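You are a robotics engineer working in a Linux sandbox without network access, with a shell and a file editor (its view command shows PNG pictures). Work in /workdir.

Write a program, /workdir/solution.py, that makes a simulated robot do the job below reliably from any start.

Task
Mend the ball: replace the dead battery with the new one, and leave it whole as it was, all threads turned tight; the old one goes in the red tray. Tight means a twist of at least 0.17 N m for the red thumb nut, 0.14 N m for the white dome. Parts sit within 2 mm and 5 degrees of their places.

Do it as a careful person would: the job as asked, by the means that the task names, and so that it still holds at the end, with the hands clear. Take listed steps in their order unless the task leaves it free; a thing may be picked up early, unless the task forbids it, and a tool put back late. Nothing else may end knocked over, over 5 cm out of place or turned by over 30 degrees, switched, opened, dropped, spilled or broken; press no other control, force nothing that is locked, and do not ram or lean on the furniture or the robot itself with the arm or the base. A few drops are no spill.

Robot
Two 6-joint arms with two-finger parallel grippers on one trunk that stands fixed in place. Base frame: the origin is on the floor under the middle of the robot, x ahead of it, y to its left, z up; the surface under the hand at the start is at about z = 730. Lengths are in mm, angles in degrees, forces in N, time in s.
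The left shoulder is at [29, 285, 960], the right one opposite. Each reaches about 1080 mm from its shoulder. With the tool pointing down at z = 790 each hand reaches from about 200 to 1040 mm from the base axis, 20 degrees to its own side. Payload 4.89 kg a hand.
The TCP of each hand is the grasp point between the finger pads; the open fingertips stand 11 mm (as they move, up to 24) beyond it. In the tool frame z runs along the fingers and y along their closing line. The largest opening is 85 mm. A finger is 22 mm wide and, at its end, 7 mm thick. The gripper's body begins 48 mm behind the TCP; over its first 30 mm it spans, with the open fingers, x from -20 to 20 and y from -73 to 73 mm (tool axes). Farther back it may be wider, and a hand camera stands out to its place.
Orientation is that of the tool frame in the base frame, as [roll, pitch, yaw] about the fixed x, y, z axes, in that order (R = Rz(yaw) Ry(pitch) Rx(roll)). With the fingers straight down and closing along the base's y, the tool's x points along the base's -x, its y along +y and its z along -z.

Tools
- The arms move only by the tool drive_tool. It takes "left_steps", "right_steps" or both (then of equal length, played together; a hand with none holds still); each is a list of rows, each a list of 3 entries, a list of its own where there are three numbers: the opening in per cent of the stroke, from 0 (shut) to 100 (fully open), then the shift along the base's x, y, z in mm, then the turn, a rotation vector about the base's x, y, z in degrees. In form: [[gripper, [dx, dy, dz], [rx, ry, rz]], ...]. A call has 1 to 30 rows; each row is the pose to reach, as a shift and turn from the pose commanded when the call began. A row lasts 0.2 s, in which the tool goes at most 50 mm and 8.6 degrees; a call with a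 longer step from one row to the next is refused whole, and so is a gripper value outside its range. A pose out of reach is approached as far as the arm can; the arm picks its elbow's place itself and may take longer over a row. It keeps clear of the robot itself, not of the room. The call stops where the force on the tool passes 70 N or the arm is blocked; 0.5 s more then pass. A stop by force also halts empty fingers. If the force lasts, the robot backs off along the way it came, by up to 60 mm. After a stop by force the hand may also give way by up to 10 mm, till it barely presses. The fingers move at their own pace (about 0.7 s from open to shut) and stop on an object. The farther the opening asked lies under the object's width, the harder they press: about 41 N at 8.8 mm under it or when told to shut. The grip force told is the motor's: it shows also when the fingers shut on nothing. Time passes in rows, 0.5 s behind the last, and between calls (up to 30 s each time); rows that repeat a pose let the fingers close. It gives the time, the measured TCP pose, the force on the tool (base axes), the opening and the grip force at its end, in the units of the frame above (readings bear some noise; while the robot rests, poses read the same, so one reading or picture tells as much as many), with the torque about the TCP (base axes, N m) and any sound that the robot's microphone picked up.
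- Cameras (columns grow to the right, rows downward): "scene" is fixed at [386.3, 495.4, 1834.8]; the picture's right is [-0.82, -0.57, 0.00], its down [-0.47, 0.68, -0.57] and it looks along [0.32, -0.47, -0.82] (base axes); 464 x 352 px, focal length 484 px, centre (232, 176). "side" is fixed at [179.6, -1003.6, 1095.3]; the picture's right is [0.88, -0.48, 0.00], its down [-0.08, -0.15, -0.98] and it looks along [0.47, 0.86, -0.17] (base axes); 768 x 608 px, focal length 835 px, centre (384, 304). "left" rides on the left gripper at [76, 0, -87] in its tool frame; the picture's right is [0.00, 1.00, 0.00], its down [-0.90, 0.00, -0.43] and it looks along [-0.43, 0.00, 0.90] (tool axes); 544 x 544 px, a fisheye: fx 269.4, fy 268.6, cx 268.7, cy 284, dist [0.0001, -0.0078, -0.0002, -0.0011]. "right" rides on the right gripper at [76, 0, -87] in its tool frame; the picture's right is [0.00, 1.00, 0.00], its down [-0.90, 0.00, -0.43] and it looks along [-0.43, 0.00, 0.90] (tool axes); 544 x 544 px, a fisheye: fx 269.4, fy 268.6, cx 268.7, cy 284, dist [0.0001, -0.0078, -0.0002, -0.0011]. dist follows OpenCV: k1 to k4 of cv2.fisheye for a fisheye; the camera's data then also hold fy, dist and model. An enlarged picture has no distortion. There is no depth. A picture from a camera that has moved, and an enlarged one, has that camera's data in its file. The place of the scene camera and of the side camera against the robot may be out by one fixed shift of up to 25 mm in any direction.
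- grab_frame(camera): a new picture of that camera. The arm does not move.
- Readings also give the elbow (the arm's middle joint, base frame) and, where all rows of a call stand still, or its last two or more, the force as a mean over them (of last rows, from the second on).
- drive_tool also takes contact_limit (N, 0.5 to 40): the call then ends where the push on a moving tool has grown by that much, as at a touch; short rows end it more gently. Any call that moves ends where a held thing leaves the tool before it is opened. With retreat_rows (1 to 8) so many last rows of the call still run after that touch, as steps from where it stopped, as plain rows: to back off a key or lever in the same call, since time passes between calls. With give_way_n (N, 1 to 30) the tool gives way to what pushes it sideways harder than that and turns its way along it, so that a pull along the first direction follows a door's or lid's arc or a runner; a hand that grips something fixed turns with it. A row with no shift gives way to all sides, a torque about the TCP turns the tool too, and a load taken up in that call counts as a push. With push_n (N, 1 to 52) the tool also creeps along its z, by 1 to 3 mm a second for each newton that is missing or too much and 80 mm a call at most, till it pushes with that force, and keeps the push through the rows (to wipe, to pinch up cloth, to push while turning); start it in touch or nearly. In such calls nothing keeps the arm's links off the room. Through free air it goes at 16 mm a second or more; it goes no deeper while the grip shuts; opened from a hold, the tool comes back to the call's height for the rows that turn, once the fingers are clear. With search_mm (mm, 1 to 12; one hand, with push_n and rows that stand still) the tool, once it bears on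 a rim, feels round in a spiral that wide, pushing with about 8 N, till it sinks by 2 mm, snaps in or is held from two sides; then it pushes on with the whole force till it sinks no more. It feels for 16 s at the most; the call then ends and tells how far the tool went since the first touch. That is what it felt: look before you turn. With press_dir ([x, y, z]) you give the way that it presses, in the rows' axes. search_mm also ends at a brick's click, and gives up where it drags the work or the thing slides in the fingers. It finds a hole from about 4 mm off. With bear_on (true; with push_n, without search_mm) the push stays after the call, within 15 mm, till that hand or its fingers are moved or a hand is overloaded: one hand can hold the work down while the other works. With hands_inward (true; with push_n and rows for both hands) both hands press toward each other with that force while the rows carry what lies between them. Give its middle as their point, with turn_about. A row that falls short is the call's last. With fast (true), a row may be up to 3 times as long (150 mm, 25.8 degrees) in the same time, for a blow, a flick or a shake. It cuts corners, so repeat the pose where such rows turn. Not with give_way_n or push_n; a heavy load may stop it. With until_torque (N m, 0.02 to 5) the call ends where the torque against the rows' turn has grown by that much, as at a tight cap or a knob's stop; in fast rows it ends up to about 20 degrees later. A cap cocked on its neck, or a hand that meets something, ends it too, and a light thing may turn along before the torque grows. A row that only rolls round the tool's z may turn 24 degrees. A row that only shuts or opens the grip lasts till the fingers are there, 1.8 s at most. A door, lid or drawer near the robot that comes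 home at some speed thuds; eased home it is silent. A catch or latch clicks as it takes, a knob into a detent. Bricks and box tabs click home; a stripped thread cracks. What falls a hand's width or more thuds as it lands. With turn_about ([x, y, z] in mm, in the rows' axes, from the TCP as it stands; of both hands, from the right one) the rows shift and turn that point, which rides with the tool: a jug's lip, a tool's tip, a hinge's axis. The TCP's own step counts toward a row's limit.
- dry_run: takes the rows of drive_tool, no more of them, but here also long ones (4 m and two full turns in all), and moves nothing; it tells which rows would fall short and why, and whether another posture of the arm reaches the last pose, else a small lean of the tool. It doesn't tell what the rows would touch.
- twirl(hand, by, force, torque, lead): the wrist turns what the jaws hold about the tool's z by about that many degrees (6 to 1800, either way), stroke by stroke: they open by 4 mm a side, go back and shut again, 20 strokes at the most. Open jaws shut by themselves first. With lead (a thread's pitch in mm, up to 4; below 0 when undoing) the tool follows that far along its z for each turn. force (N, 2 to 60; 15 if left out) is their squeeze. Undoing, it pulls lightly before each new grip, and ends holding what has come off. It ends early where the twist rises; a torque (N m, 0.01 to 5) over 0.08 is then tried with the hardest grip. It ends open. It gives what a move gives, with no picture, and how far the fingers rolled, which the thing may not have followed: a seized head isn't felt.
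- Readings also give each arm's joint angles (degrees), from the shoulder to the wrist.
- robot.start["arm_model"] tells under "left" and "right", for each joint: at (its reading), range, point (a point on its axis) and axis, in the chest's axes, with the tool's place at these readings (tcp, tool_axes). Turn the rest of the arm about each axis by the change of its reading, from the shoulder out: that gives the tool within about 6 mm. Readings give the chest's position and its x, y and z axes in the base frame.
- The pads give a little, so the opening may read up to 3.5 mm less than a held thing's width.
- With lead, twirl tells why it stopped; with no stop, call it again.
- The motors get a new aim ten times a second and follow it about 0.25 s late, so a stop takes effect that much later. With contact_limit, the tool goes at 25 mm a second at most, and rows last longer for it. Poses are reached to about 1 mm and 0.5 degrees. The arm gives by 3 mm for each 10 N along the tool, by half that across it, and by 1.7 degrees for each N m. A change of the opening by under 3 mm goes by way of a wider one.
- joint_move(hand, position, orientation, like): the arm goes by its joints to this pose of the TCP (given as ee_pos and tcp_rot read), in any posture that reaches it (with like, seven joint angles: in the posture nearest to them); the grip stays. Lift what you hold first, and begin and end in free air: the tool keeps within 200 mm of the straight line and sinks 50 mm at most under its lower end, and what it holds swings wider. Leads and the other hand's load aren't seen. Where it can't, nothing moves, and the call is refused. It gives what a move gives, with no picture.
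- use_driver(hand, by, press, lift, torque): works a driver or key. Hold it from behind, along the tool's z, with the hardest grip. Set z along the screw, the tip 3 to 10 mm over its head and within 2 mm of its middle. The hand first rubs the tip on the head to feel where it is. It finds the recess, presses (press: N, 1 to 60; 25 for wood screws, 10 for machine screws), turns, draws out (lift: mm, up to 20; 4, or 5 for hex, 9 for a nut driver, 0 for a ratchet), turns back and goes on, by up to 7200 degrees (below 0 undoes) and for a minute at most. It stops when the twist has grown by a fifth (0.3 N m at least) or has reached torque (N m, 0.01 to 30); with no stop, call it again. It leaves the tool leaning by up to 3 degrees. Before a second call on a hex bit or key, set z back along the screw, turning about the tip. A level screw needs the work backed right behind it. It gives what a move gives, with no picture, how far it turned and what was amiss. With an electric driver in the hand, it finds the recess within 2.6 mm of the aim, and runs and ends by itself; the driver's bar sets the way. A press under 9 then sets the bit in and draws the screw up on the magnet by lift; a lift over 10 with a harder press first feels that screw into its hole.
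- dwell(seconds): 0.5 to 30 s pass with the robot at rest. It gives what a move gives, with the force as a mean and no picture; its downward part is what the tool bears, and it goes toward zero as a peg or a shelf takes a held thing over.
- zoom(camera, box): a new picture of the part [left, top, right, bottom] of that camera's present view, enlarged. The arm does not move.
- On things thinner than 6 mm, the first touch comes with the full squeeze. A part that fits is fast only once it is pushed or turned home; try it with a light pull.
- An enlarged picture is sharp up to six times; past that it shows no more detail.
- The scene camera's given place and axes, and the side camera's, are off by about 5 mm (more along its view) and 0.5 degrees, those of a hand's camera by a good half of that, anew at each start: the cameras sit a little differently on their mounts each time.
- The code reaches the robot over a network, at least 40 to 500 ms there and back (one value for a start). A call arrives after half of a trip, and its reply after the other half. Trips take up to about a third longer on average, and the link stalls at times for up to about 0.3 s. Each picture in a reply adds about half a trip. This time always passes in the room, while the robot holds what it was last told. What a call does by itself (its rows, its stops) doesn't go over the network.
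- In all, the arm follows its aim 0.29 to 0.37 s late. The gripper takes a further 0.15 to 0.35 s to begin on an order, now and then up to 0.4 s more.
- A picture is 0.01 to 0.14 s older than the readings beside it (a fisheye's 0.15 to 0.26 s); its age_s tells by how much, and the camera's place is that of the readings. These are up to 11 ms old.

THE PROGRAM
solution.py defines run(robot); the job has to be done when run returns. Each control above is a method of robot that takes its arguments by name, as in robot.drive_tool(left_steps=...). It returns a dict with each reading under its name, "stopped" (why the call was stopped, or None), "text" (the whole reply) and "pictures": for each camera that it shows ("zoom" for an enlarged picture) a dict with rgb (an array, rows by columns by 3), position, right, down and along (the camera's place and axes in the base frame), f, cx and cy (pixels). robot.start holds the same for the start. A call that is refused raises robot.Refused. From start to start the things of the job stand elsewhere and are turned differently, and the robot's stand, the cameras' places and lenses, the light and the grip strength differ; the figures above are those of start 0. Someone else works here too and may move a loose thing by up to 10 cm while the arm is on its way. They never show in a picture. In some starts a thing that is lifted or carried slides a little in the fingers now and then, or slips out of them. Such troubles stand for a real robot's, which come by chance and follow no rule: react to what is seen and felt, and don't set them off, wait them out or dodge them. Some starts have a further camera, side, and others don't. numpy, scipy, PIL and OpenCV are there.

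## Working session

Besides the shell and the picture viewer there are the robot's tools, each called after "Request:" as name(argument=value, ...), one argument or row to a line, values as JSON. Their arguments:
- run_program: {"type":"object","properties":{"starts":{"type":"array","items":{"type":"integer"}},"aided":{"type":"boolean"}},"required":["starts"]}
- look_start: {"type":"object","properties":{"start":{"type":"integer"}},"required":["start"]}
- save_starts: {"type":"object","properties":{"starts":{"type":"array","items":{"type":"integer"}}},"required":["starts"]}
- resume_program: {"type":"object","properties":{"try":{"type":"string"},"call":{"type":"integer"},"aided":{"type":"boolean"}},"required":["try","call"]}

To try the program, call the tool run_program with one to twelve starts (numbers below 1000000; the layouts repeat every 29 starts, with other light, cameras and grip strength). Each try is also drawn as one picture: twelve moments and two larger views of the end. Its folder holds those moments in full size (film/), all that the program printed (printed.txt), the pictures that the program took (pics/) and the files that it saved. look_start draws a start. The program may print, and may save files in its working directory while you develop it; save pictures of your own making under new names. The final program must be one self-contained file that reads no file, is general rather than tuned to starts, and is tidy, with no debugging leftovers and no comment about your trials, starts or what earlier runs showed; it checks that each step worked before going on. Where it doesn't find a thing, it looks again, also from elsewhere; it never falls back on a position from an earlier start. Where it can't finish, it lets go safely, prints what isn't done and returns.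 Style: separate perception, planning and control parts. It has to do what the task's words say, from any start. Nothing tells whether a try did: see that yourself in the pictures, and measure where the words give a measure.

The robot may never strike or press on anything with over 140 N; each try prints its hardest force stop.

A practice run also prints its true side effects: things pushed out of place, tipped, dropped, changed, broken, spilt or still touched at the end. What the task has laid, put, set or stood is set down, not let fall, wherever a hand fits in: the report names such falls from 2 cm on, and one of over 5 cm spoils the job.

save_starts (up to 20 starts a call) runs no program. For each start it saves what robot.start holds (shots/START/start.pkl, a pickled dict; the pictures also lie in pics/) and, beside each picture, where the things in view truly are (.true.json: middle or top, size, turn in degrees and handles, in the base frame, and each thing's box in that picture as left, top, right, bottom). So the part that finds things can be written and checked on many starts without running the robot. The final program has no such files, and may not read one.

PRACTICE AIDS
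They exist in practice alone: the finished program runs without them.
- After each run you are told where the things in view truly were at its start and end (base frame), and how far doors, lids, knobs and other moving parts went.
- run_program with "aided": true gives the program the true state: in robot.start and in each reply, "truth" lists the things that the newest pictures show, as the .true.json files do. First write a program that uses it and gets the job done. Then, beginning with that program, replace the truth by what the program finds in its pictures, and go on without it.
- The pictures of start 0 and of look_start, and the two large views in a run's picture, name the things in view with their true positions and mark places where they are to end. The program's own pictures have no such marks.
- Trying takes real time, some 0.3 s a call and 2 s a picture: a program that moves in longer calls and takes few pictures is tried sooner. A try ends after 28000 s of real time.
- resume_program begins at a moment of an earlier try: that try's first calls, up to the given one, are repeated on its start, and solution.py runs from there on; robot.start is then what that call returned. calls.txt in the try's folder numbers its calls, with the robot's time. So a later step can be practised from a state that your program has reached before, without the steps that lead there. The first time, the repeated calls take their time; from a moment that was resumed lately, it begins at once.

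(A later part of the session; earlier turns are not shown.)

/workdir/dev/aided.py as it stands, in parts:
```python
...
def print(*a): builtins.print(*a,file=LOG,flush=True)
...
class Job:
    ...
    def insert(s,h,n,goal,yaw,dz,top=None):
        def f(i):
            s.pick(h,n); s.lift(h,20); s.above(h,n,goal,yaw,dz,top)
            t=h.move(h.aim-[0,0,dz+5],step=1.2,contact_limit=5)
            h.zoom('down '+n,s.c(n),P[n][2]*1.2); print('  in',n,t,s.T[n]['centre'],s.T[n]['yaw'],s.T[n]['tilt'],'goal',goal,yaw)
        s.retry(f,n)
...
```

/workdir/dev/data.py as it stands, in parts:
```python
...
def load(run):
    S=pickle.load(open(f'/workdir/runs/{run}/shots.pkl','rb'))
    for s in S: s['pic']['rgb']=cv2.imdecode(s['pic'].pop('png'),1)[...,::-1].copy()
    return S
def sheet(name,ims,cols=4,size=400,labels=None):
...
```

```bash
cd /workdir; cat dev/aided.py; cat dev/load.py dev/data.py
```

```text
import numpy as np, cv2, pickle, builtins
LOG=open('log.txt','w')
def print(*a): builtins.print(*a,file=LOG,flush=True)
from scipy.spatial.transform import Rotation
np.set_printoptions(precision=1,suppress=True,linewidth=200)
DOWN=np.diag([-1.,1,-1])
def rot(h,p=0): return Rotation.from_euler('yz',[p,h],degrees=True).as_matrix()@DOWN
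def wrap(a): return (a+180)%360-180
class Slipped(Exception): pass
NAMES=['white dome','red thumb nut','electronics deck','dead battery','new battery','red tray']
class Link:
    def __init__(s,robot):
        s.robot=robot; s.r=robot.start; s.truth={}; s.held={}; s.rel={}; s.shots=[]; s.n=0; s.note(robot.start,'start')
    def call(s,name,**kw):
        s.n+=1; return s.note(getattr(s.robot,name)(**kw),name)
    def note(s,r,name):
        if 'left_ee_pos' in r: s.r=r
        if r.get('stopped') and 'as much as was asked' not in r['stopped']: print('  #',s.n,name,'STOP',r['stopped'][:200])
        extra=[l for l in r['text'].split('\n') if 'sound' in l or 'heard' in l]
        if extra: print('  #',s.n,extra)
        for t in r.get('truth') or []:
            n=t['name']
            if n in NAMES:
                o=s.truth.get(n); hand=s.held.get(n)
                if hand:
                    R=Rotation.from_euler('xyz',s.r[hand+'_tcp_rot'],degrees=True)
                    rel=np.r_[R.inv().apply(np.array(t['centre'])-s.r[hand+'_ee_pos']),wrap(t['yaw']-s.r[hand+'_tcp_rot'][2]),t['tilt']]
                    if n in s.rel:
                        d=rel-s.rel[n]; d[3]=wrap(d[3])
                        if np.abs(d[:3]).max()>1.6 or np.abs(d[3:]).max()>2: print('  #',s.n,'t',s.r['t'],'INHAND',n,'change',d,'tcp',s.r[hand+'_ee_pos'],'w',s.r[hand+'_gripper_width']); s.rel[n]=rel
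                    else: s.rel[n]=rel
                elif o and (np.abs(np.subtract(o['centre'],t['centre'])).max()>3 or abs(o['tilt']-t['tilt'])>3) and name!='twirl':
                    print('  #',s.n,'t',s.r['t'],'MOVED',n,o['centre'],o['yaw'],'->',t['centre'],t['yaw'],t['tilt'],'L',s.r['left_ee_pos'],'R',s.r['right_ee_pos'])
            s.truth[n]=t
        return r
    def keep(s,tag,side,p):
        d={k:v for k,v in p.items() if k!='rgb'}; d['png']=cv2.imencode('.png',p['rgb'][...,::-1])[1]
        s.shots.append(dict(tag=tag,side=side,pic=d,call=s.n,truth=dict(s.truth),readings={k:v for k,v in s.r.items() if k not in('pictures','truth','text','arm_model')}))
class Hand:
    def __init__(s,L,side):
        s.L=L; s.side=side; s.aim=s.pos(); s.heading=0.; s.pitch=0.; s.opening=85.; s.load=None
        s.hub=np.array([60,420 if side=='left' else -420.])
        p=L.robot.start['pictures'][side]; R=s.R()
        s.cp=R.T@(p['position']-s.aim); s.ca=np.array([p['right'],p['down'],p['along']])@R; s.cam=p
    def pos(s): return np.array(s.L.r[s.side+'_ee_pos'])
    def R(s): return Rotation.from_euler('xyz',s.L.r[s.side+'_tcp_rot'],degrees=True).as_matrix()
    def width(s): return s.L.r[s.side+'_gripper_width']
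    def radius(s,p): return np.linalg.norm(np.asarray(p)[:2]-s.hub)
    def reach(s,z): return np.hypot(np.sqrt(815**2-(z-718)**2)+100,134)
    def clamp(s,p):
        p=np.array(p,float); r=s.radius(p); m=s.reach(p[2])-2
        if r>m: p[:2]=s.hub+(p[:2]-s.hub)*m/r
        return p
    def az(s,p):
        d=np.asarray(p)[:2]-s.hub
        return np.degrees(np.arctan2(d[1],d[0])+np.arcsin(134/np.hypot(*d))*(1 if s.side=='left' else -1))
    def fit(s,h,p): a=s.az(p); return a+wrap(h-a)
    def move(s,p=None,heading=None,pitch=None,opening=None,step=35,hold=0,**kw):
        p=s.aim if p is None else np.array(p,float); h=s.heading if heading is None else heading; q=s.pitch if pitch is None else pitch
        if opening is not None: s.opening=opening
        pure=np.linalg.norm(p-s.aim)<1e-6 and q==s.pitch==0
        n=int(max(1,np.ceil(np.linalg.norm(p-s.aim)/step),np.ceil(np.hypot(h-s.heading,q-s.pitch)/(20 if pure else 8.3))))
        T=np.r_[np.arange(1,n+1)/n,np.ones(hold)]; a=np.r_[s.aim,s.heading,s.pitch]; b=np.r_[p,h,q]
        m=8 if pure and n>8 else (20 if abs(h-s.heading)>160 else 30)
        for i in range(0,len(T),m):
            W=a+np.outer(T[i:i+m],b-a); R0=rot(s.heading,s.pitch)
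            rows=[[min(100,s.opening/.85),list(w[:3]-s.aim),list(Rotation.from_matrix(rot(*w[3:])@R0.T).as_rotvec(degrees=True))] for w in W]
            r=s.L.call('drive_tool',**{s.side+'_steps':rows},**kw)
            if r['stopped']:
                d=W[-1,:3]-s.aim
                if 'as much as was asked' in r['stopped'] and d@d>0: s.aim=s.aim+d*((s.pos()-s.aim)@d)/(d@d)
                else: s.sync()
            else: s.aim=W[-1,:3]; s.heading,s.pitch=W[-1,3:]
            if s.load and (s.width()<8 or (r['stopped'] and 'as much as was asked' not in r['stopped'])):
                n=s.load; s.L.held.pop(n,None); s.load=None; print('   lost',n,'w',s.width(),s.pos()); raise Slipped(n)
            if r['stopped']: return True
        if hold>=2 and not kw: s.aim=s.aim+0.2*(s.pos()-s.aim)
        return False
    def sync(s):
        s.aim=s.pos(); s.heading=s.fit(s.L.r[s.side+'_tcp_rot'][2]-180,s.aim)
    def pic(s,tag):
        s.L.keep(tag,s.side,s.L.call('grab_frame',camera=s.side)['pictures'][s.side])
    def zoom(s,tag,P,radius):
        R=s.R(); d=s.ca@(R.T@(np.asarray(P,float)-s.pos())-s.cp); r=np.hypot(*d[:2]); t=np.arctan2(r,d[2]); c=s.cam
        u=np.array([c['cx'],c['cy']])+c['f']*d[:2]/r*t; half=max(40,c['f']*radius/np.linalg.norm(d))
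        b=np.clip(np.r_[u-half,u+half],0,544).astype(int)
        s.L.keep(tag,s.side,s.L.call('zoom',camera=s.side,box=[int(v) for v in b])['pictures']['zoom'])
    def travel(s,p,heading=None,opening=None,z=None,hold=2):
        z=z or 905
        if s.aim[2]<z-1: s.move(s.clamp([*s.aim[:2],z]),step=20)
        s.move(s.clamp([p[0],p[1],max(z,p[2])]),heading,0,opening,hold=hold if p[2]>=z else 0)
        if p[2]<z: s.move(s.clamp(p),step=25,hold=hold)
    def twirl(s,**kw):
        r=s.L.call('twirl',hand=s.side,**kw); s.sync(); s.opening=0 if r[s.side+'_grip_force']>5 else s.width()
        print('  twirl',kw,'->',r.get('fingers rolled'),(r['stopped'] or '')[:50],s.pos()); return r
    def take(s,n): s.load=n; s.L.held[n]=s.side; s.L.rel.pop(n,None)
    def release(s,o): s.L.held.pop(s.load,None); s.load=None; s.move(opening=o,hold=1)
# tcp over centre, opening, radius, foot under centre
P={'white dome':(47.5,50,70,37),'red thumb nut':(20.5,42,30,6),'electronics deck':(21,34,60,8),'dead battery':(27,26,50,14),'new battery':(27,36,50,14)}
class Job:
    def __init__(s,robot):
        s.L=Link(robot); s.H=[Hand(s.L,'left'),Hand(s.L,'right')]; s.T=s.L.truth
    def c(s,n): return np.array(s.T[n]['centre'],float)
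    def home(s,h): h.travel([560,330 if h.side=='left' else -330,1000],0,hold=0)
    def use(s,h):
        for o in s.H:
            if o is not h and abs(o.aim[0]-560)>5: s.home(o)
        return h
    def pick(s,h,n,heading=None):
        s.use(h); dz,o,rad,_=P[n]; h.pic('far '+n)
        for attempt in range(4):
            c=s.c(n); t=s.T[n]
            if t['tilt']>10: raise RuntimeError(f'{n} toppled {t}')
            hd=0
            if 'battery' in n or 'deck' in n:
                y=t['yaw']+(90 if 'deck' in n else 0)
                hd=min([h.fit(y,c),h.fit(y+180,c)],key=lambda a:abs(a-h.az(c)))
            h.travel(c+[0,0,dz+65],hd,o+20); h.pic('hover '+n); h.zoom('hover '+n,c,rad)
            if np.linalg.norm(s.c(n)-c)>4: continue
            h.move(h.clamp(c+[0,0,dz+30]),opening=o)
            h.move(c+[0,0,dz],step=4,hold=1,contact_limit=8)
            h.zoom('around '+n,c,rad)
            if np.linalg.norm(s.c(n)-c)>4: h.move(h.clamp(h.aim+[0,0,60])); continue
            h.move(opening=0,hold=1)
            if h.width()>10: h.take(n); h.zoom('gripped '+n,c,rad); return
            print('  missed',n); h.move(opening=o+20,hold=1); h.move(h.aim+[0,0,60]); h.pic('missed '+n)
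        raise RuntimeError('no grip '+n)
    def lift(s,h,dz):
        h.move(h.clamp(h.aim+[0,0,dz]),step=5)
    def spot(s,n,hands):
        B=s.B; best=None; r=P[n][2]
        for x in np.arange(-220+r,-70-r+41,10):
            for y in np.arange(-330+r,330-r,10):
                p=B[:2]+[x,y]
                if max(abs(x),abs(y))<70+r or any(h.radius(p)>880 for h in hands): continue
                if any(np.linalg.norm(s.c(m)[:2]-p)<r+(P[m][2] if m in P else 75)+10 for m in NAMES if m in s.T and m!=n and s.c(m)[2]<780): continue
                k=np.hypot(x,y)+(150 if abs(y)<90 and 'dome' in n else 0)
                if best is None or k<best[0]: best=(k,p)
        return best[1]
    def setdown(s,h,n,xy,heading=None,z=730,top=None):
        dz,o,rad,foot=P[n]
        h.travel([*xy,z+foot+dz+14],heading,z=top)
        h.zoom('carried '+n,s.c(n),rad)
        t=h.move(h.aim-[0,0,22],step=1.5,contact_limit=4); h.release(o)
        h.move(h.clamp(h.aim+[0,0,65]),step=15,hold=2); h.zoom('parked '+n,s.c(n),rad); print('  set',n,t,s.T[n]['centre'],s.T[n]['yaw'])
    def retry(s,f,n):
        for i in range(4):
            try: return f(i)
            except Slipped:
                for h in s.H:
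                    if h.aim[0]>570:
                        h.pic('slip0 '+n); h.move(opening=85,hold=2); h.move(h.clamp([*h.aim[:2],max(h.aim[2],920)]),hold=2); h.pic('slip '+n)
                print('  after slip',s.T[n])
        raise RuntimeError('slips')
    def unscrew(s,h,n,lead,lift,top):
        def f(i):
            s.pick(h,n)
            if i==0:
                s.L.held.pop(n); h.load=None
                for k in range(4):
                    r=h.twirl(by=-1440,force=30,lead=-lead)
                    if r[h.side+'_grip_force']>5: break
                h.take(n); h.zoom('off '+n,s.c(n),P[n][2])
            s.lift(h,lift); s.setdown(h,n,s.spot(n,[h]),h.heading,top=top)
        s.retry(f,n)
    def above(s,h,n,goal,yaw,dz,top=None):
        for k in range(2):
            hd=h.heading if yaw is None else h.fit(h.heading+wrap(yaw-s.T[n]['yaw']),goal)
            off=rot(hd)@h.R().T@(s.c(n)-h.pos())
            if k==0: h.travel(goal-off+[0,0,dz+12],hd,z=top); h.pic('above '+n)
            else: h.move(goal-off+[0,0,dz],hd,hold=2)
            h.zoom('above '+n,s.c(n),P[n][2]*1.2)
    def insert(s,h,n,goal,yaw,dz,top=None):
        def f(i):
            s.pick(h,n); s.lift(h,20); s.above(h,n,goal,yaw,dz,top)
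            t=h.move(h.aim-[0,0,dz+5],step=1.2,contact_limit=5)
            h.zoom('down '+n,s.c(n),P[n][2]*1.2); print('  in',n,t,s.T[n]['centre'],s.T[n]['yaw'],s.T[n]['tilt'],'goal',goal,yaw)
        s.retry(f,n)
    def screw(s,h,n,lead,torque):
        s.L.held.pop(n); h.load=None
        for k in range(4):
            if h.twirl(by=1440,force=20,lead=lead,torque=torque)['stopped']: break
        h.move(h.clamp(h.aim+[0,0,35]),step=10,hold=2); h.zoom('tight '+n,s.c(n),70); print('  tight',s.T[n])
    def able(s,*ps): return [h for h in sorted(s.H,key=lambda h:max(h.radius(p) for p in ps)) if all(h.radius(p)<892 for p in ps)]
    def near(s,p): return min(s.H,key=lambda h:h.radius(p))
    def run(s):
        for h in s.H:
            h.move([600,200 if h.side=='left' else -200,1050],hold=2)
        for h in s.H: h.pic('survey')
        for h in s.H: s.home(h)
        s.B=B=s.c('white dome'); B[2]=0; w=s.near(B)
        for h in sorted(s.H,key=lambda h:h is w):
            s.use(h); a=h.az(B)
            for k,(dh,z) in enumerate([(0,950),(120,910),(-120,910),(0,905)]):
                h.travel(h.clamp(B+[0,0,z]),a+dh); h.zoom('calib',B+[0,0,866],32)
                if k<2: h.pic('calib')
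        s.unscrew(w,'white dome',3,45,935)
        w.travel(w.clamp(B+[30,0,900]),0,85); w.pic('open'); w.zoom('open',B+[0,0,820],70)
        s.unscrew(w,'red thumb nut',1,15,None)
        n='electronics deck'
        def f(i): s.pick(w,n); s.lift(w,32); s.setdown(w,n,s.spot(n,[w]),w.heading)
        s.retry(f,n)
        w.travel(w.clamp(B+[30,0,900]),0,85); w.zoom('bare',B+[0,0,815],70)
        n='dead battery'; C=s.c(n); yaw=s.T[n]['yaw']; dyaw=s.T['ball robot']['yaw']
        def f(i):
            hs=s.able(s.c(n),s.c('red tray'))
            if not hs:
                h=s.near(s.c(n)); s.pick(h,n); s.lift(h,20); s.setdown(h,n,s.spot(n,s.H),h.heading); hs=s.able(s.c(n),s.c('red tray'))
            h=hs[0]; s.pick(h,n); s.lift(h,20)
            for k in range(2):
                t=s.c('red tray'); hd=min([h.fit(s.T['red tray']['yaw']+q,t) for q in(0,180)],key=lambda a:abs(a-h.heading))
                h.travel([*t[:2],840],hd); h.pic('tray')
                if np.linalg.norm(s.c('red tray')-t)<5: break
            s.setdown(h,n,t[:2],z=734,top=840)
        s.retry(f,n)
        s.use(w).travel(w.clamp(B+[30,0,900]),0,85); w.zoom('empty',B+[0,0,810],70)
        n='new battery'
        if not s.able(s.c(n),C):
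            def f(i): h=s.near(s.c(n)); s.pick(h,n); s.lift(h,20); s.setdown(h,n,s.spot(n,s.H),h.heading)
            s.retry(f,n)
        h=s.able(s.c(n),C)[0]; s.insert(h,n,C,yaw,16); h.release(26); h.move(h.clamp(h.aim+[0,0,65]),step=12,hold=2); h.zoom('seated '+n,C,60)
        n='electronics deck'; s.insert(w,n,B+[0,0,828],dyaw,28); w.release(34); w.move(w.clamp(w.aim+[0,0,50]),step=12,hold=2); w.zoom('seated '+n,B+[0,0,825],60)
        n='red thumb nut'; s.insert(w,n,B+[0,0,848],None,9); s.screw(w,n,1,.25)
        n='white dome'; s.insert(w,n,B+[0,0,839],None,14,935); s.screw(w,n,3,.22)
        s.home(w)
def run(robot):
    j=Job(robot)
    try: j.run()
    except (RuntimeError,KeyError,robot.Refused) as e:
        import traceback; print(traceback.format_exc()); print('FAILED',repr(e))
    finally: pickle.dump(j.L.shots,open('shots.pkl','wb'))
import sys; sys.path.insert(0,'/workdir/dev')
import glob
for _f in sorted(glob.glob('/workdir/src/*.py')): exec(compile(open(_f).read(),_f,'exec'))
from data import load, sheet
np.set_printoptions(precision=2,suppress=True,linewidth=200)
BYNAME={'white dome':DOME,'red thumb nut':NUT,'electronics deck':DECK,'dead battery':DEAD_BATTERY,'new battery':NEW_BATTERY,'red tray':TRAY}
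RUNS=['012_start1','012_start4','014_start6','014_start7','014_start8','014_start12','014_start15','014_start20']
def tpose(t): return pose(t['centre'],turn('z',t['yaw']))
def old(run,verbose=False):
    S=load(run); M={}; C={}
    def mk(s):
        side=s['side']; r=s['readings']; d=s['pic']; tool=pose(r[side+'_ee_pos'],turn('xyz',r[side+'_tcp_rot']))
        if side not in M:
            M[side]=np.linalg.inv(tool)@pose(d['position'],Rotation.from_matrix(np.array([d['right'],d['down'],d['along']]).T).as_matrix())
            C[side]=colour_cast(Picture(d,tool,M[side],85,(0,0)))
        p=Picture(d,tool,M[side],r[side+'_gripper_width'],C[side]); p.rgb=d['rgb']; return p
    for s in S[:2]: mk(s)
    for side in M:
        K=[s for s in S if s['tag']=='calib' and s['side']==side and s['pic'].get('model')!='fisheye']
        if not K: continue
        c=np.array(K[0]['truth']['white dome']['centre'])
        m=fit(KNOB,[mk(s) for s in K],pose(c+[3,-3,0]),np.array([10,10,.2,.01,.01,.01]),reaches=(10,7,4,2,1.5),calibrate=True)
        M[side]=M[side]@nudged(np.eye(4),m.mount_change)
        if verbose: print(run,side,middle(m.place)-c,'q %.2f'%m.quality,m.mount_change,'cast',C[side])
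    for s in S: s['mk']=(lambda s=s: mk(s))
    return S
def draw(p,thing,place,im=None):
    im=p.rgb.copy() if im is None else im
    for V,_ in thing.outlines:
        P,N=outline(p,V,place)
        for b in p.project(apply(place,P)): cv2.circle(im,tuple(int(v) for v in b),2,(0,255,255),-1)
    return im
import pickle, cv2, numpy as np, glob
def load(run):
    S=pickle.load(open(f'/workdir/runs/{run}/shots.pkl','rb'))
    for s in S: s['pic']['rgb']=cv2.imdecode(s['pic'].pop('png'),1)[...,::-1].copy()
    return S
def sheet(name,ims,cols=4,size=400,labels=None):
    out=[]
    for k,i in enumerate(ims):
        i=i['rgb'] if isinstance(i,dict) else i
        if i.ndim==2: i=np.dstack([i]*3)
        i=cv2.resize(i.astype(np.uint8),(size,int(size*i.shape[0]/i.shape[1])),interpolation=cv2.INTER_AREA)[:size]
        i=np.pad(i,((0,size-i.shape[0]),(0,0),(0,0))).copy()
        if labels: cv2.putText(i,str(labels[k]),(3,14),0,.45,(0,0,0),3); cv2.putText(i,str(labels[k]),(3,14),0,.45,(255,255,0),1)
        out.append(i)
    while len(out)%cols: out.append(np.zeros_like(out[0]))
    cv2.imwrite(name,np.vstack([np.hstack(out[i:i+cols]) for i in range(0,len(out),cols)])[...,::-1])
```

```bash
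cd /workdir; cat > /tmp/v/s0.py <<'E'
import sys; sys.path.insert(0,'/workdir/dev')
from load import *
S=load('014_start8')
print([(i,s['tag']) for i,s in enumerate(S)])
sel=[s for s in S if s['pic'].get('model')=='fisheye'][:12]
sheet('/tmp/v/a.png',[s['pic'] for s in sel],4,450,[s['tag'] for s in sel])
E
python /tmp/v/s0.py; ls start0/pics; ls runs/014_start8
```

```text
[(0, 'survey'), (1, 'survey'), (2, 'calib'), (3, 'calib'), (4, 'calib'), (5, 'calib'), (6, 'calib'), (7, 'calib'), (8, 'calib'), (9, 'calib'), (10, 'calib'), (11, 'calib'), (12, 'calib'), (13, 'calib'), (14, 'far white dome'), (15, 'hover white dome'), (16, 'hover white dome'), (17, 'around white dome'), (18, 'gripped white dome'), (19, 'off white dome'), (20, 'carried white dome'), (21, 'parked white dome'), (22, 'open'), (23, 'open'), (24, 'far red thumb nut'), (25, 'hover red thumb nut'), (26, 'hover red thumb nut'), (27, 'around red thumb nut'), (28, 'gripped red thumb nut'), (29, 'off red thumb nut'), (30, 'carried red thumb nut'), (31, 'parked red thumb nut'), (32, 'far electronics deck'), (33, 'hover electronics deck'), (34, 'hover electronics deck'), (35, 'around electronics deck'), (36, 'gripped electronics deck'), (37, 'carried electronics deck'), (38, 'parked electronics deck'), (39, 'bare'), (40, 'far dead battery'), (41, 'hover dead battery'), (42, 'hover dead battery'), (43, 'around dead battery'), (44, 'gripped dead battery'), (45, 'tray'), (46, 'carried dead battery'), (47, 'parked dead battery'), (48, 'empty'), (49, 'far new battery'), (50, 'hover new battery'), (51, 'hover new battery'), (52, 'around new battery'), (53, 'gripped new battery'), (54, 'above new battery'), (55, 'above new battery'), (56, 'above new battery'), (57, 'down new battery'), (58, 'seated new battery'), (59, 'far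 electronics deck'), (60, 'hover electronics deck'), (61, 'hover electronics deck'), (62, 'around electronics deck'), (63, 'gripped electronics deck'), (64, 'above electronics deck'), (65, 'above electronics deck'), (66, 'above electronics deck'), (67, 'down electronics deck'), (68, 'seated electronics deck'), (69, 'far red thumb nut'), (70, 'hover red thumb nut'), (71, 'hover red thumb nut'), (72, 'around red thumb nut'), (73, 'gripped red thumb nut'), (74, 'above red thumb nut'), (75, 'above red thumb nut'), (76, 'above red thumb nut'), (77, 'down red thumb nut'), (78, 'tight red thumb nut'), (79, 'far white dome'), (80, 'hover white dome'), (81, 'hover white dome'), (82, 'around white dome'), (83, 'gripped white dome'), (84, 'above white dome'), (85, 'above white dome'), (86, 'slip0 white dome'), (87, 'slip white dome'), (88, 'far white dome'), (89, 'hover white dome'), (90, 'hover white dome'), (91, 'around white dome'), (92, 'missed white dome'), (93, 'hover white dome'), (94, 'hover white dome'), (95, 'around white dome'), (96, 'missed white dome'), (97, 'hover white dome'), (98, 'hover white dome'), (99, 'around white dome'), (100, 'missed white dome'), (101, 'hover white dome'), (102, 'hover white dome'), (103, 'around white dome'), (104, 'missed white dome')]
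000_left.json
000_left.png
000_right.json
000_right.png
000_scene.json
000_scene.png
000_side.json
000_side.png
calls.txt
film
film.png
log.txt
pics
printed.txt
shots.pkl
solution.py
```

View /tmp/v/a.png

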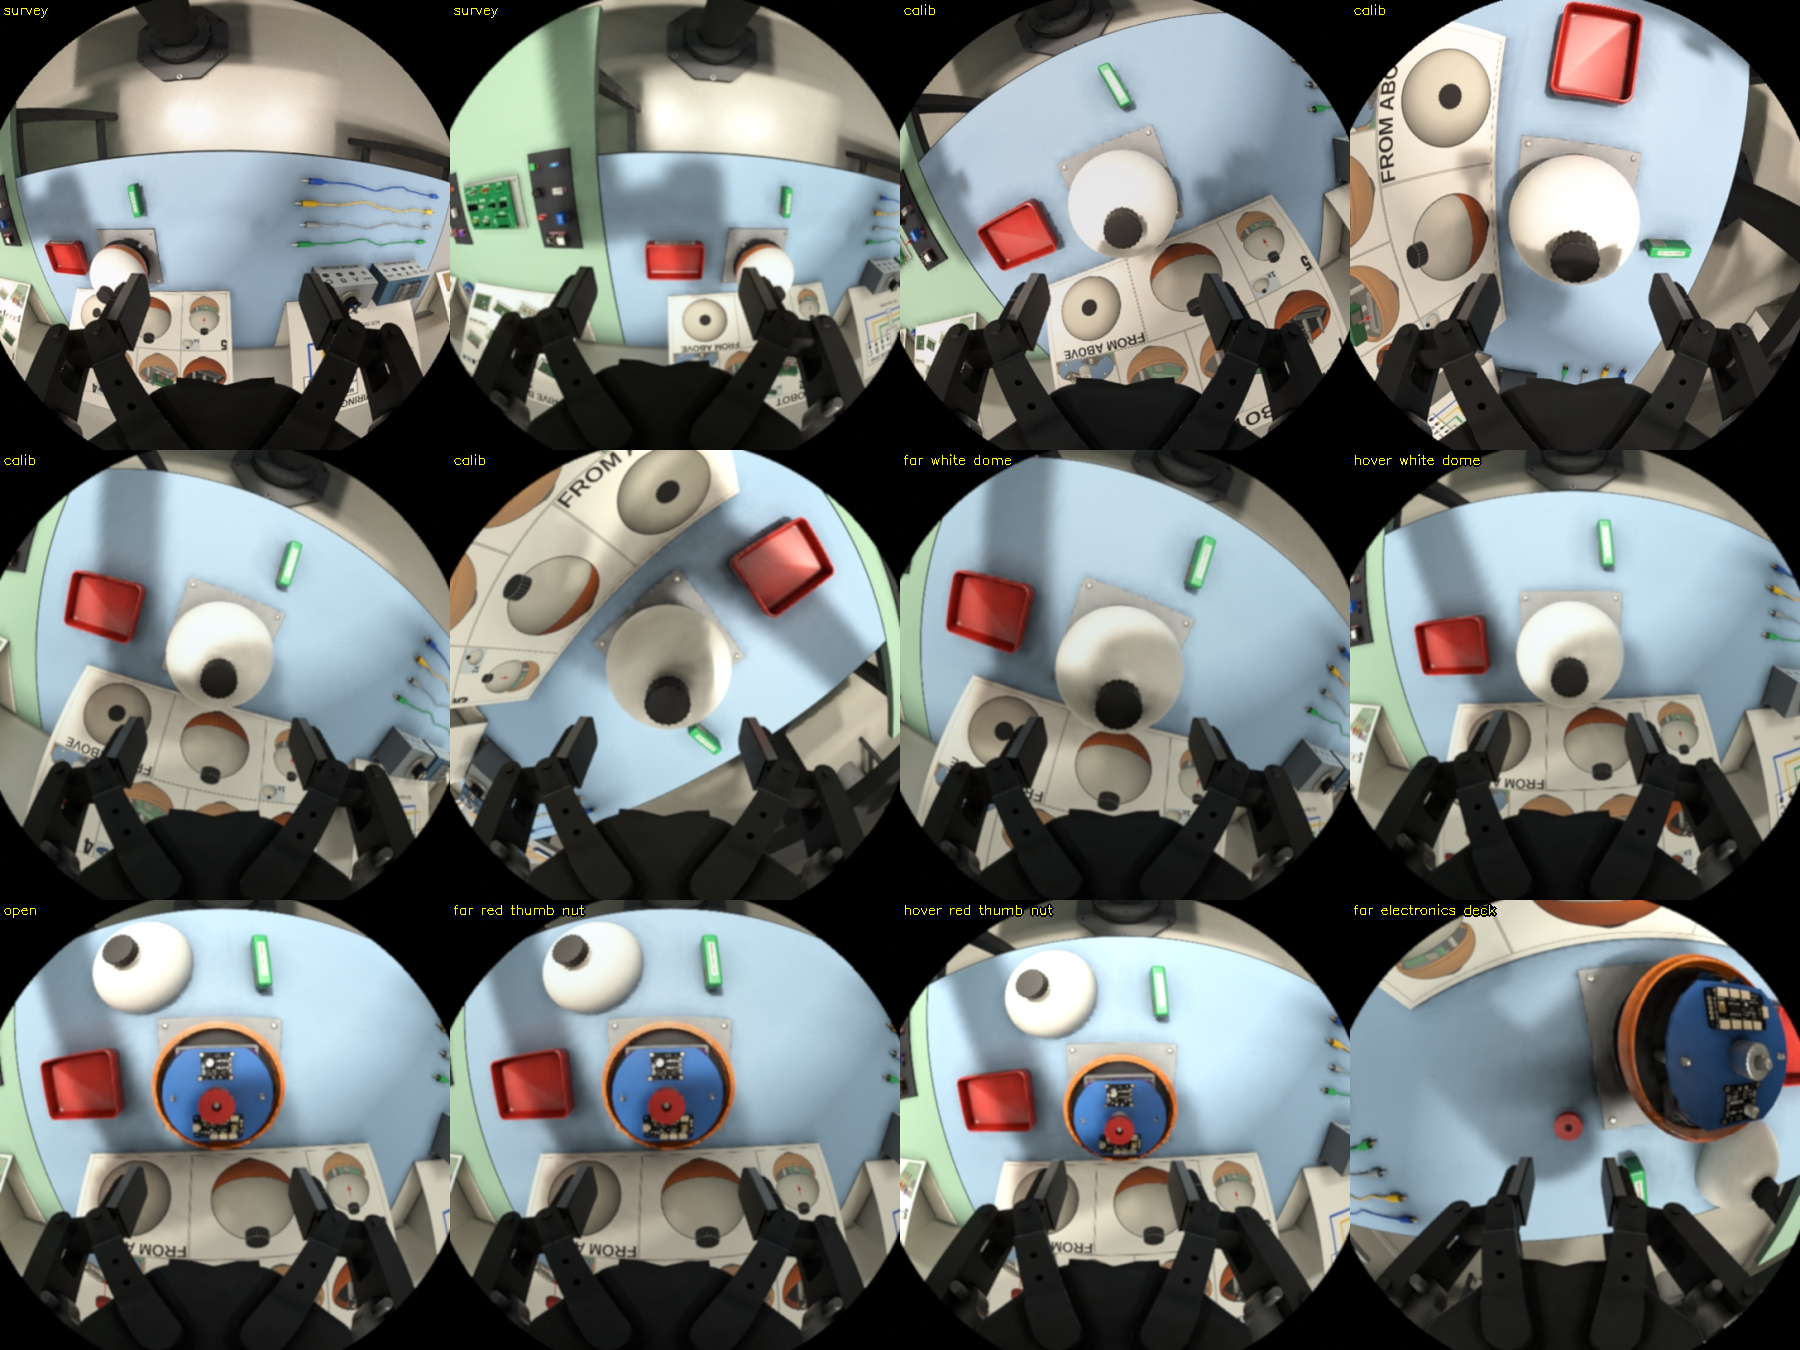

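View /workdir/start0/pics/000_scene.png

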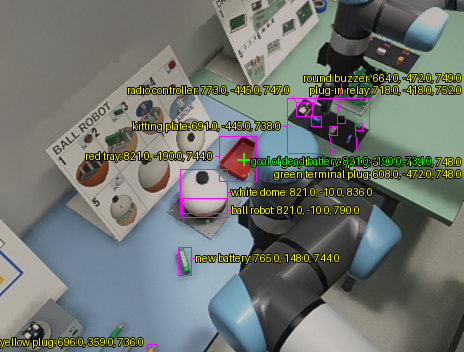

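```bash
cd /workdir; cat > /tmp/v/s0.py <<'E'
import sys; sys.path.insert(0,'/workdir/dev')
from load import *
S=load('014_start8')
idx=[17,18,26,27,28,34,35,36,39,42,43,44,46,48,51,52,53,56,57,58,66,68,76,78]
sel=[S[i] for i in idx]
sheet('/tmp/v/a.png',[s['pic'] for s in sel],6,300,[s['tag'] for s in sel])
E
python /tmp/v/s0.py; cat runs/014_start8/log.txt | head -60; cat runs/014_start8/calls.txt | tail -3
```

```text
  # 39 twirl STOP it has come off its thread and is still held
  twirl {'by': -1440, 'force': 30, 'lead': -3} -> -531.0 it has come off its thread and is still held [770.5 -10.7 892.9]
  set white dome True [632.0, -99.0, 767.0] 81.0
  twirl {'by': -1440, 'force': 30, 'lead': -1} -> -890.0  [771.5 -10.  866.6]
  twirl {'by': -1440, 'force': 30, 'lead': -1} -> -720.0  [770.3 -11.8 870.4]
  # 67 twirl STOP it has come off its thread and is still held
  twirl {'by': -1440, 'force': 30, 'lead': -1} -> -720.0 it has come off its thread and is still held [769.2 -10.6 877.8]
  set red thumb nut True [712.0, 90.0, 736.0] 79.0
  set electronics deck True [653.0, 171.0, 738.0] -88.0
  # 119 t 412.6 INHAND dead battery change [ 0.  -0.2  2.8 -0.2 -1. ] tcp [770.6, -189.7, 789.0] w 16.0
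  set dead battery True [772.0, -191.0, 748.0] -90.0
  in new battery True [742.0, -11.0, 805.0] -89.0 0 goal [743. -11. 805.] -89.0
  in electronics deck True [772.0, -10.0, 828.0] -89.0 0 goal [771. -10. 828.] -89.0
  in red thumb nut True [771.0, -10.0, 848.0] 77.0 0 goal [771. -10. 848.] None
  twirl {'by': 1440, 'force': 20, 'lead': 1, 'torque': 0.25} -> 1030.0  [770.1 -10.2 867.9]
  twirl {'by': 1440, 'force': 20, 'lead': 1, 'torque': 0.25} -> 900.0  [770.9 -10.  866.2]
  # 200 twirl STOP the twist at the wrist rose to the torque asked for
  twirl {'by': 1440, 'force': 20, 'lead': 1, 'torque': 0.25} -> 228.0 the twist at the wrist rose to the torque asked fo [771.6 -10.4 865.4]
  tight {'name': 'red thumb nut', 'centre': [771.0, -10.0, 842.0], 'size': [25.0, 24.0, 12.0], 'yaw': 49.0, 'tilt': 0, 'foot_top_z': [836.0, 848.0]}
  # 215 t 696.0 INHAND white dome change [ 0.6  0.5  3.9 -2.   0. ] tcp [632.0, -101.2, 936.2] w 31.5
  # 216 t 697.8 MOVED new battery [743.0, -11.0, 805.0] -89.0 -> [747.0, -8.0, 808.0] -90.0 4 L [557.5, 330.6, 1000.2] R [762.0, -13.3, 938.3]
  # 216 t 697.8 MOVED electronics deck [771.0, -10.0, 828.0] -88.0 -> [776.0, -7.0, 830.0] -90.0 4 L [557.5, 330.6, 1000.2] R [762.0, -13.3, 938.3]
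  # 216 t 697.8 INHAND white dome change [23.1 -0.7 -8.8  1.3 46. ] tcp [762.0, -13.3, 938.3] w 31.8
  # 217 t 699.1 INHAND white dome change [  9.6   0.6  -6.5 -16.2  -3. ] tcp [767.6, -5.4, 929.1] w 31.2
  # 220 drive_tool STOP stopped in row 3 (right hand): the held thing left the tool; the commanded pose is now the measured one
  # 220 t 700.8 MOVED new battery [747.0, -11.0, 807.0] -90.0 -> [743.0, -10.0, 805.0] -90.0 0 L [558.2, 330.7, 999.8] R [790.0, -8.7, 897.4]
  # 220 t 700.8 MOVED electronics deck [776.0, -10.0, 829.0] -90.0 -> [771.0, -9.0, 828.0] -90.0 0 L [558.2, 330.7, 999.8] R [790.0, -8.7, 897.4]
  # 220 t 700.8 INHAND white dome change [273.6  32.7 175.4 -24.9   2. ] tcp [790.0, -8.7, 897.4] w 0.0
   lost white dome w 0.0 [790.   -8.7 897.4]
  # 221 t 700.8 MOVED white dome [478.0, 26.0, 695.0] 39.0 -> [412.0, 34.0, 446.0] 42.0 49 L [558.2, 330.7, 999.8] R [790.0, -8.7, 897.4]
  # 222 ['heard: thud, thud']
  # 222 t 703.4 MOVED white dome [412.0, 34.0, 446.0] 42.0 -> [443.0, 11.0, 37.0] -4.0 0 L [558.3, 330.7, 999.7] R [790.0, -8.5, 897.2]
  after slip {'name': 'white dome', 'centre': [443.0, 11.0, 37.0], 'size': [121.0, 121.0, 74.0], 'yaw': -4.0, 'tilt': 0, 'foot_top_z': [0.0, 74.0]}
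  missed white dome
  missed white dome
  missed white dome
  missed white dome
Traceback (most recent call last):
  File "solution.py", line 228, in run
    try: j.run()
         ~~~~~^^
  File "solution.py", line 224, in run
    n='white dome'; s.insert(w,n,B+[0,0,839],None,14,935); s.screw(w,n,3,.22)
                    ~~~~~~~~^^^^^^^^^^^^^^^^^^^^^^^^^^^^^
  File "solution.py", line 178, in insert
    s.retry(f,n)
    ~~~~~~~^^^^^
  File "solution.py", line 148, in retry
    try: return f(i)
                ~^^^
  File "solution.py", line 175, in f
    s.pick(h,n); s.lift(h,20); s.above(h,n,goal,yaw,dz,top)
    ~~~~~~^^^^^
  File "solution.py", line 127, in pick
    raise RuntimeError('no grip '+n)
RuntimeError: no grip white dome

FAILED RuntimeError('no grip white dome')
277 806.9 s drive_tool
278 808.1 s drive_tool
279 808.2 s grab_frame
```

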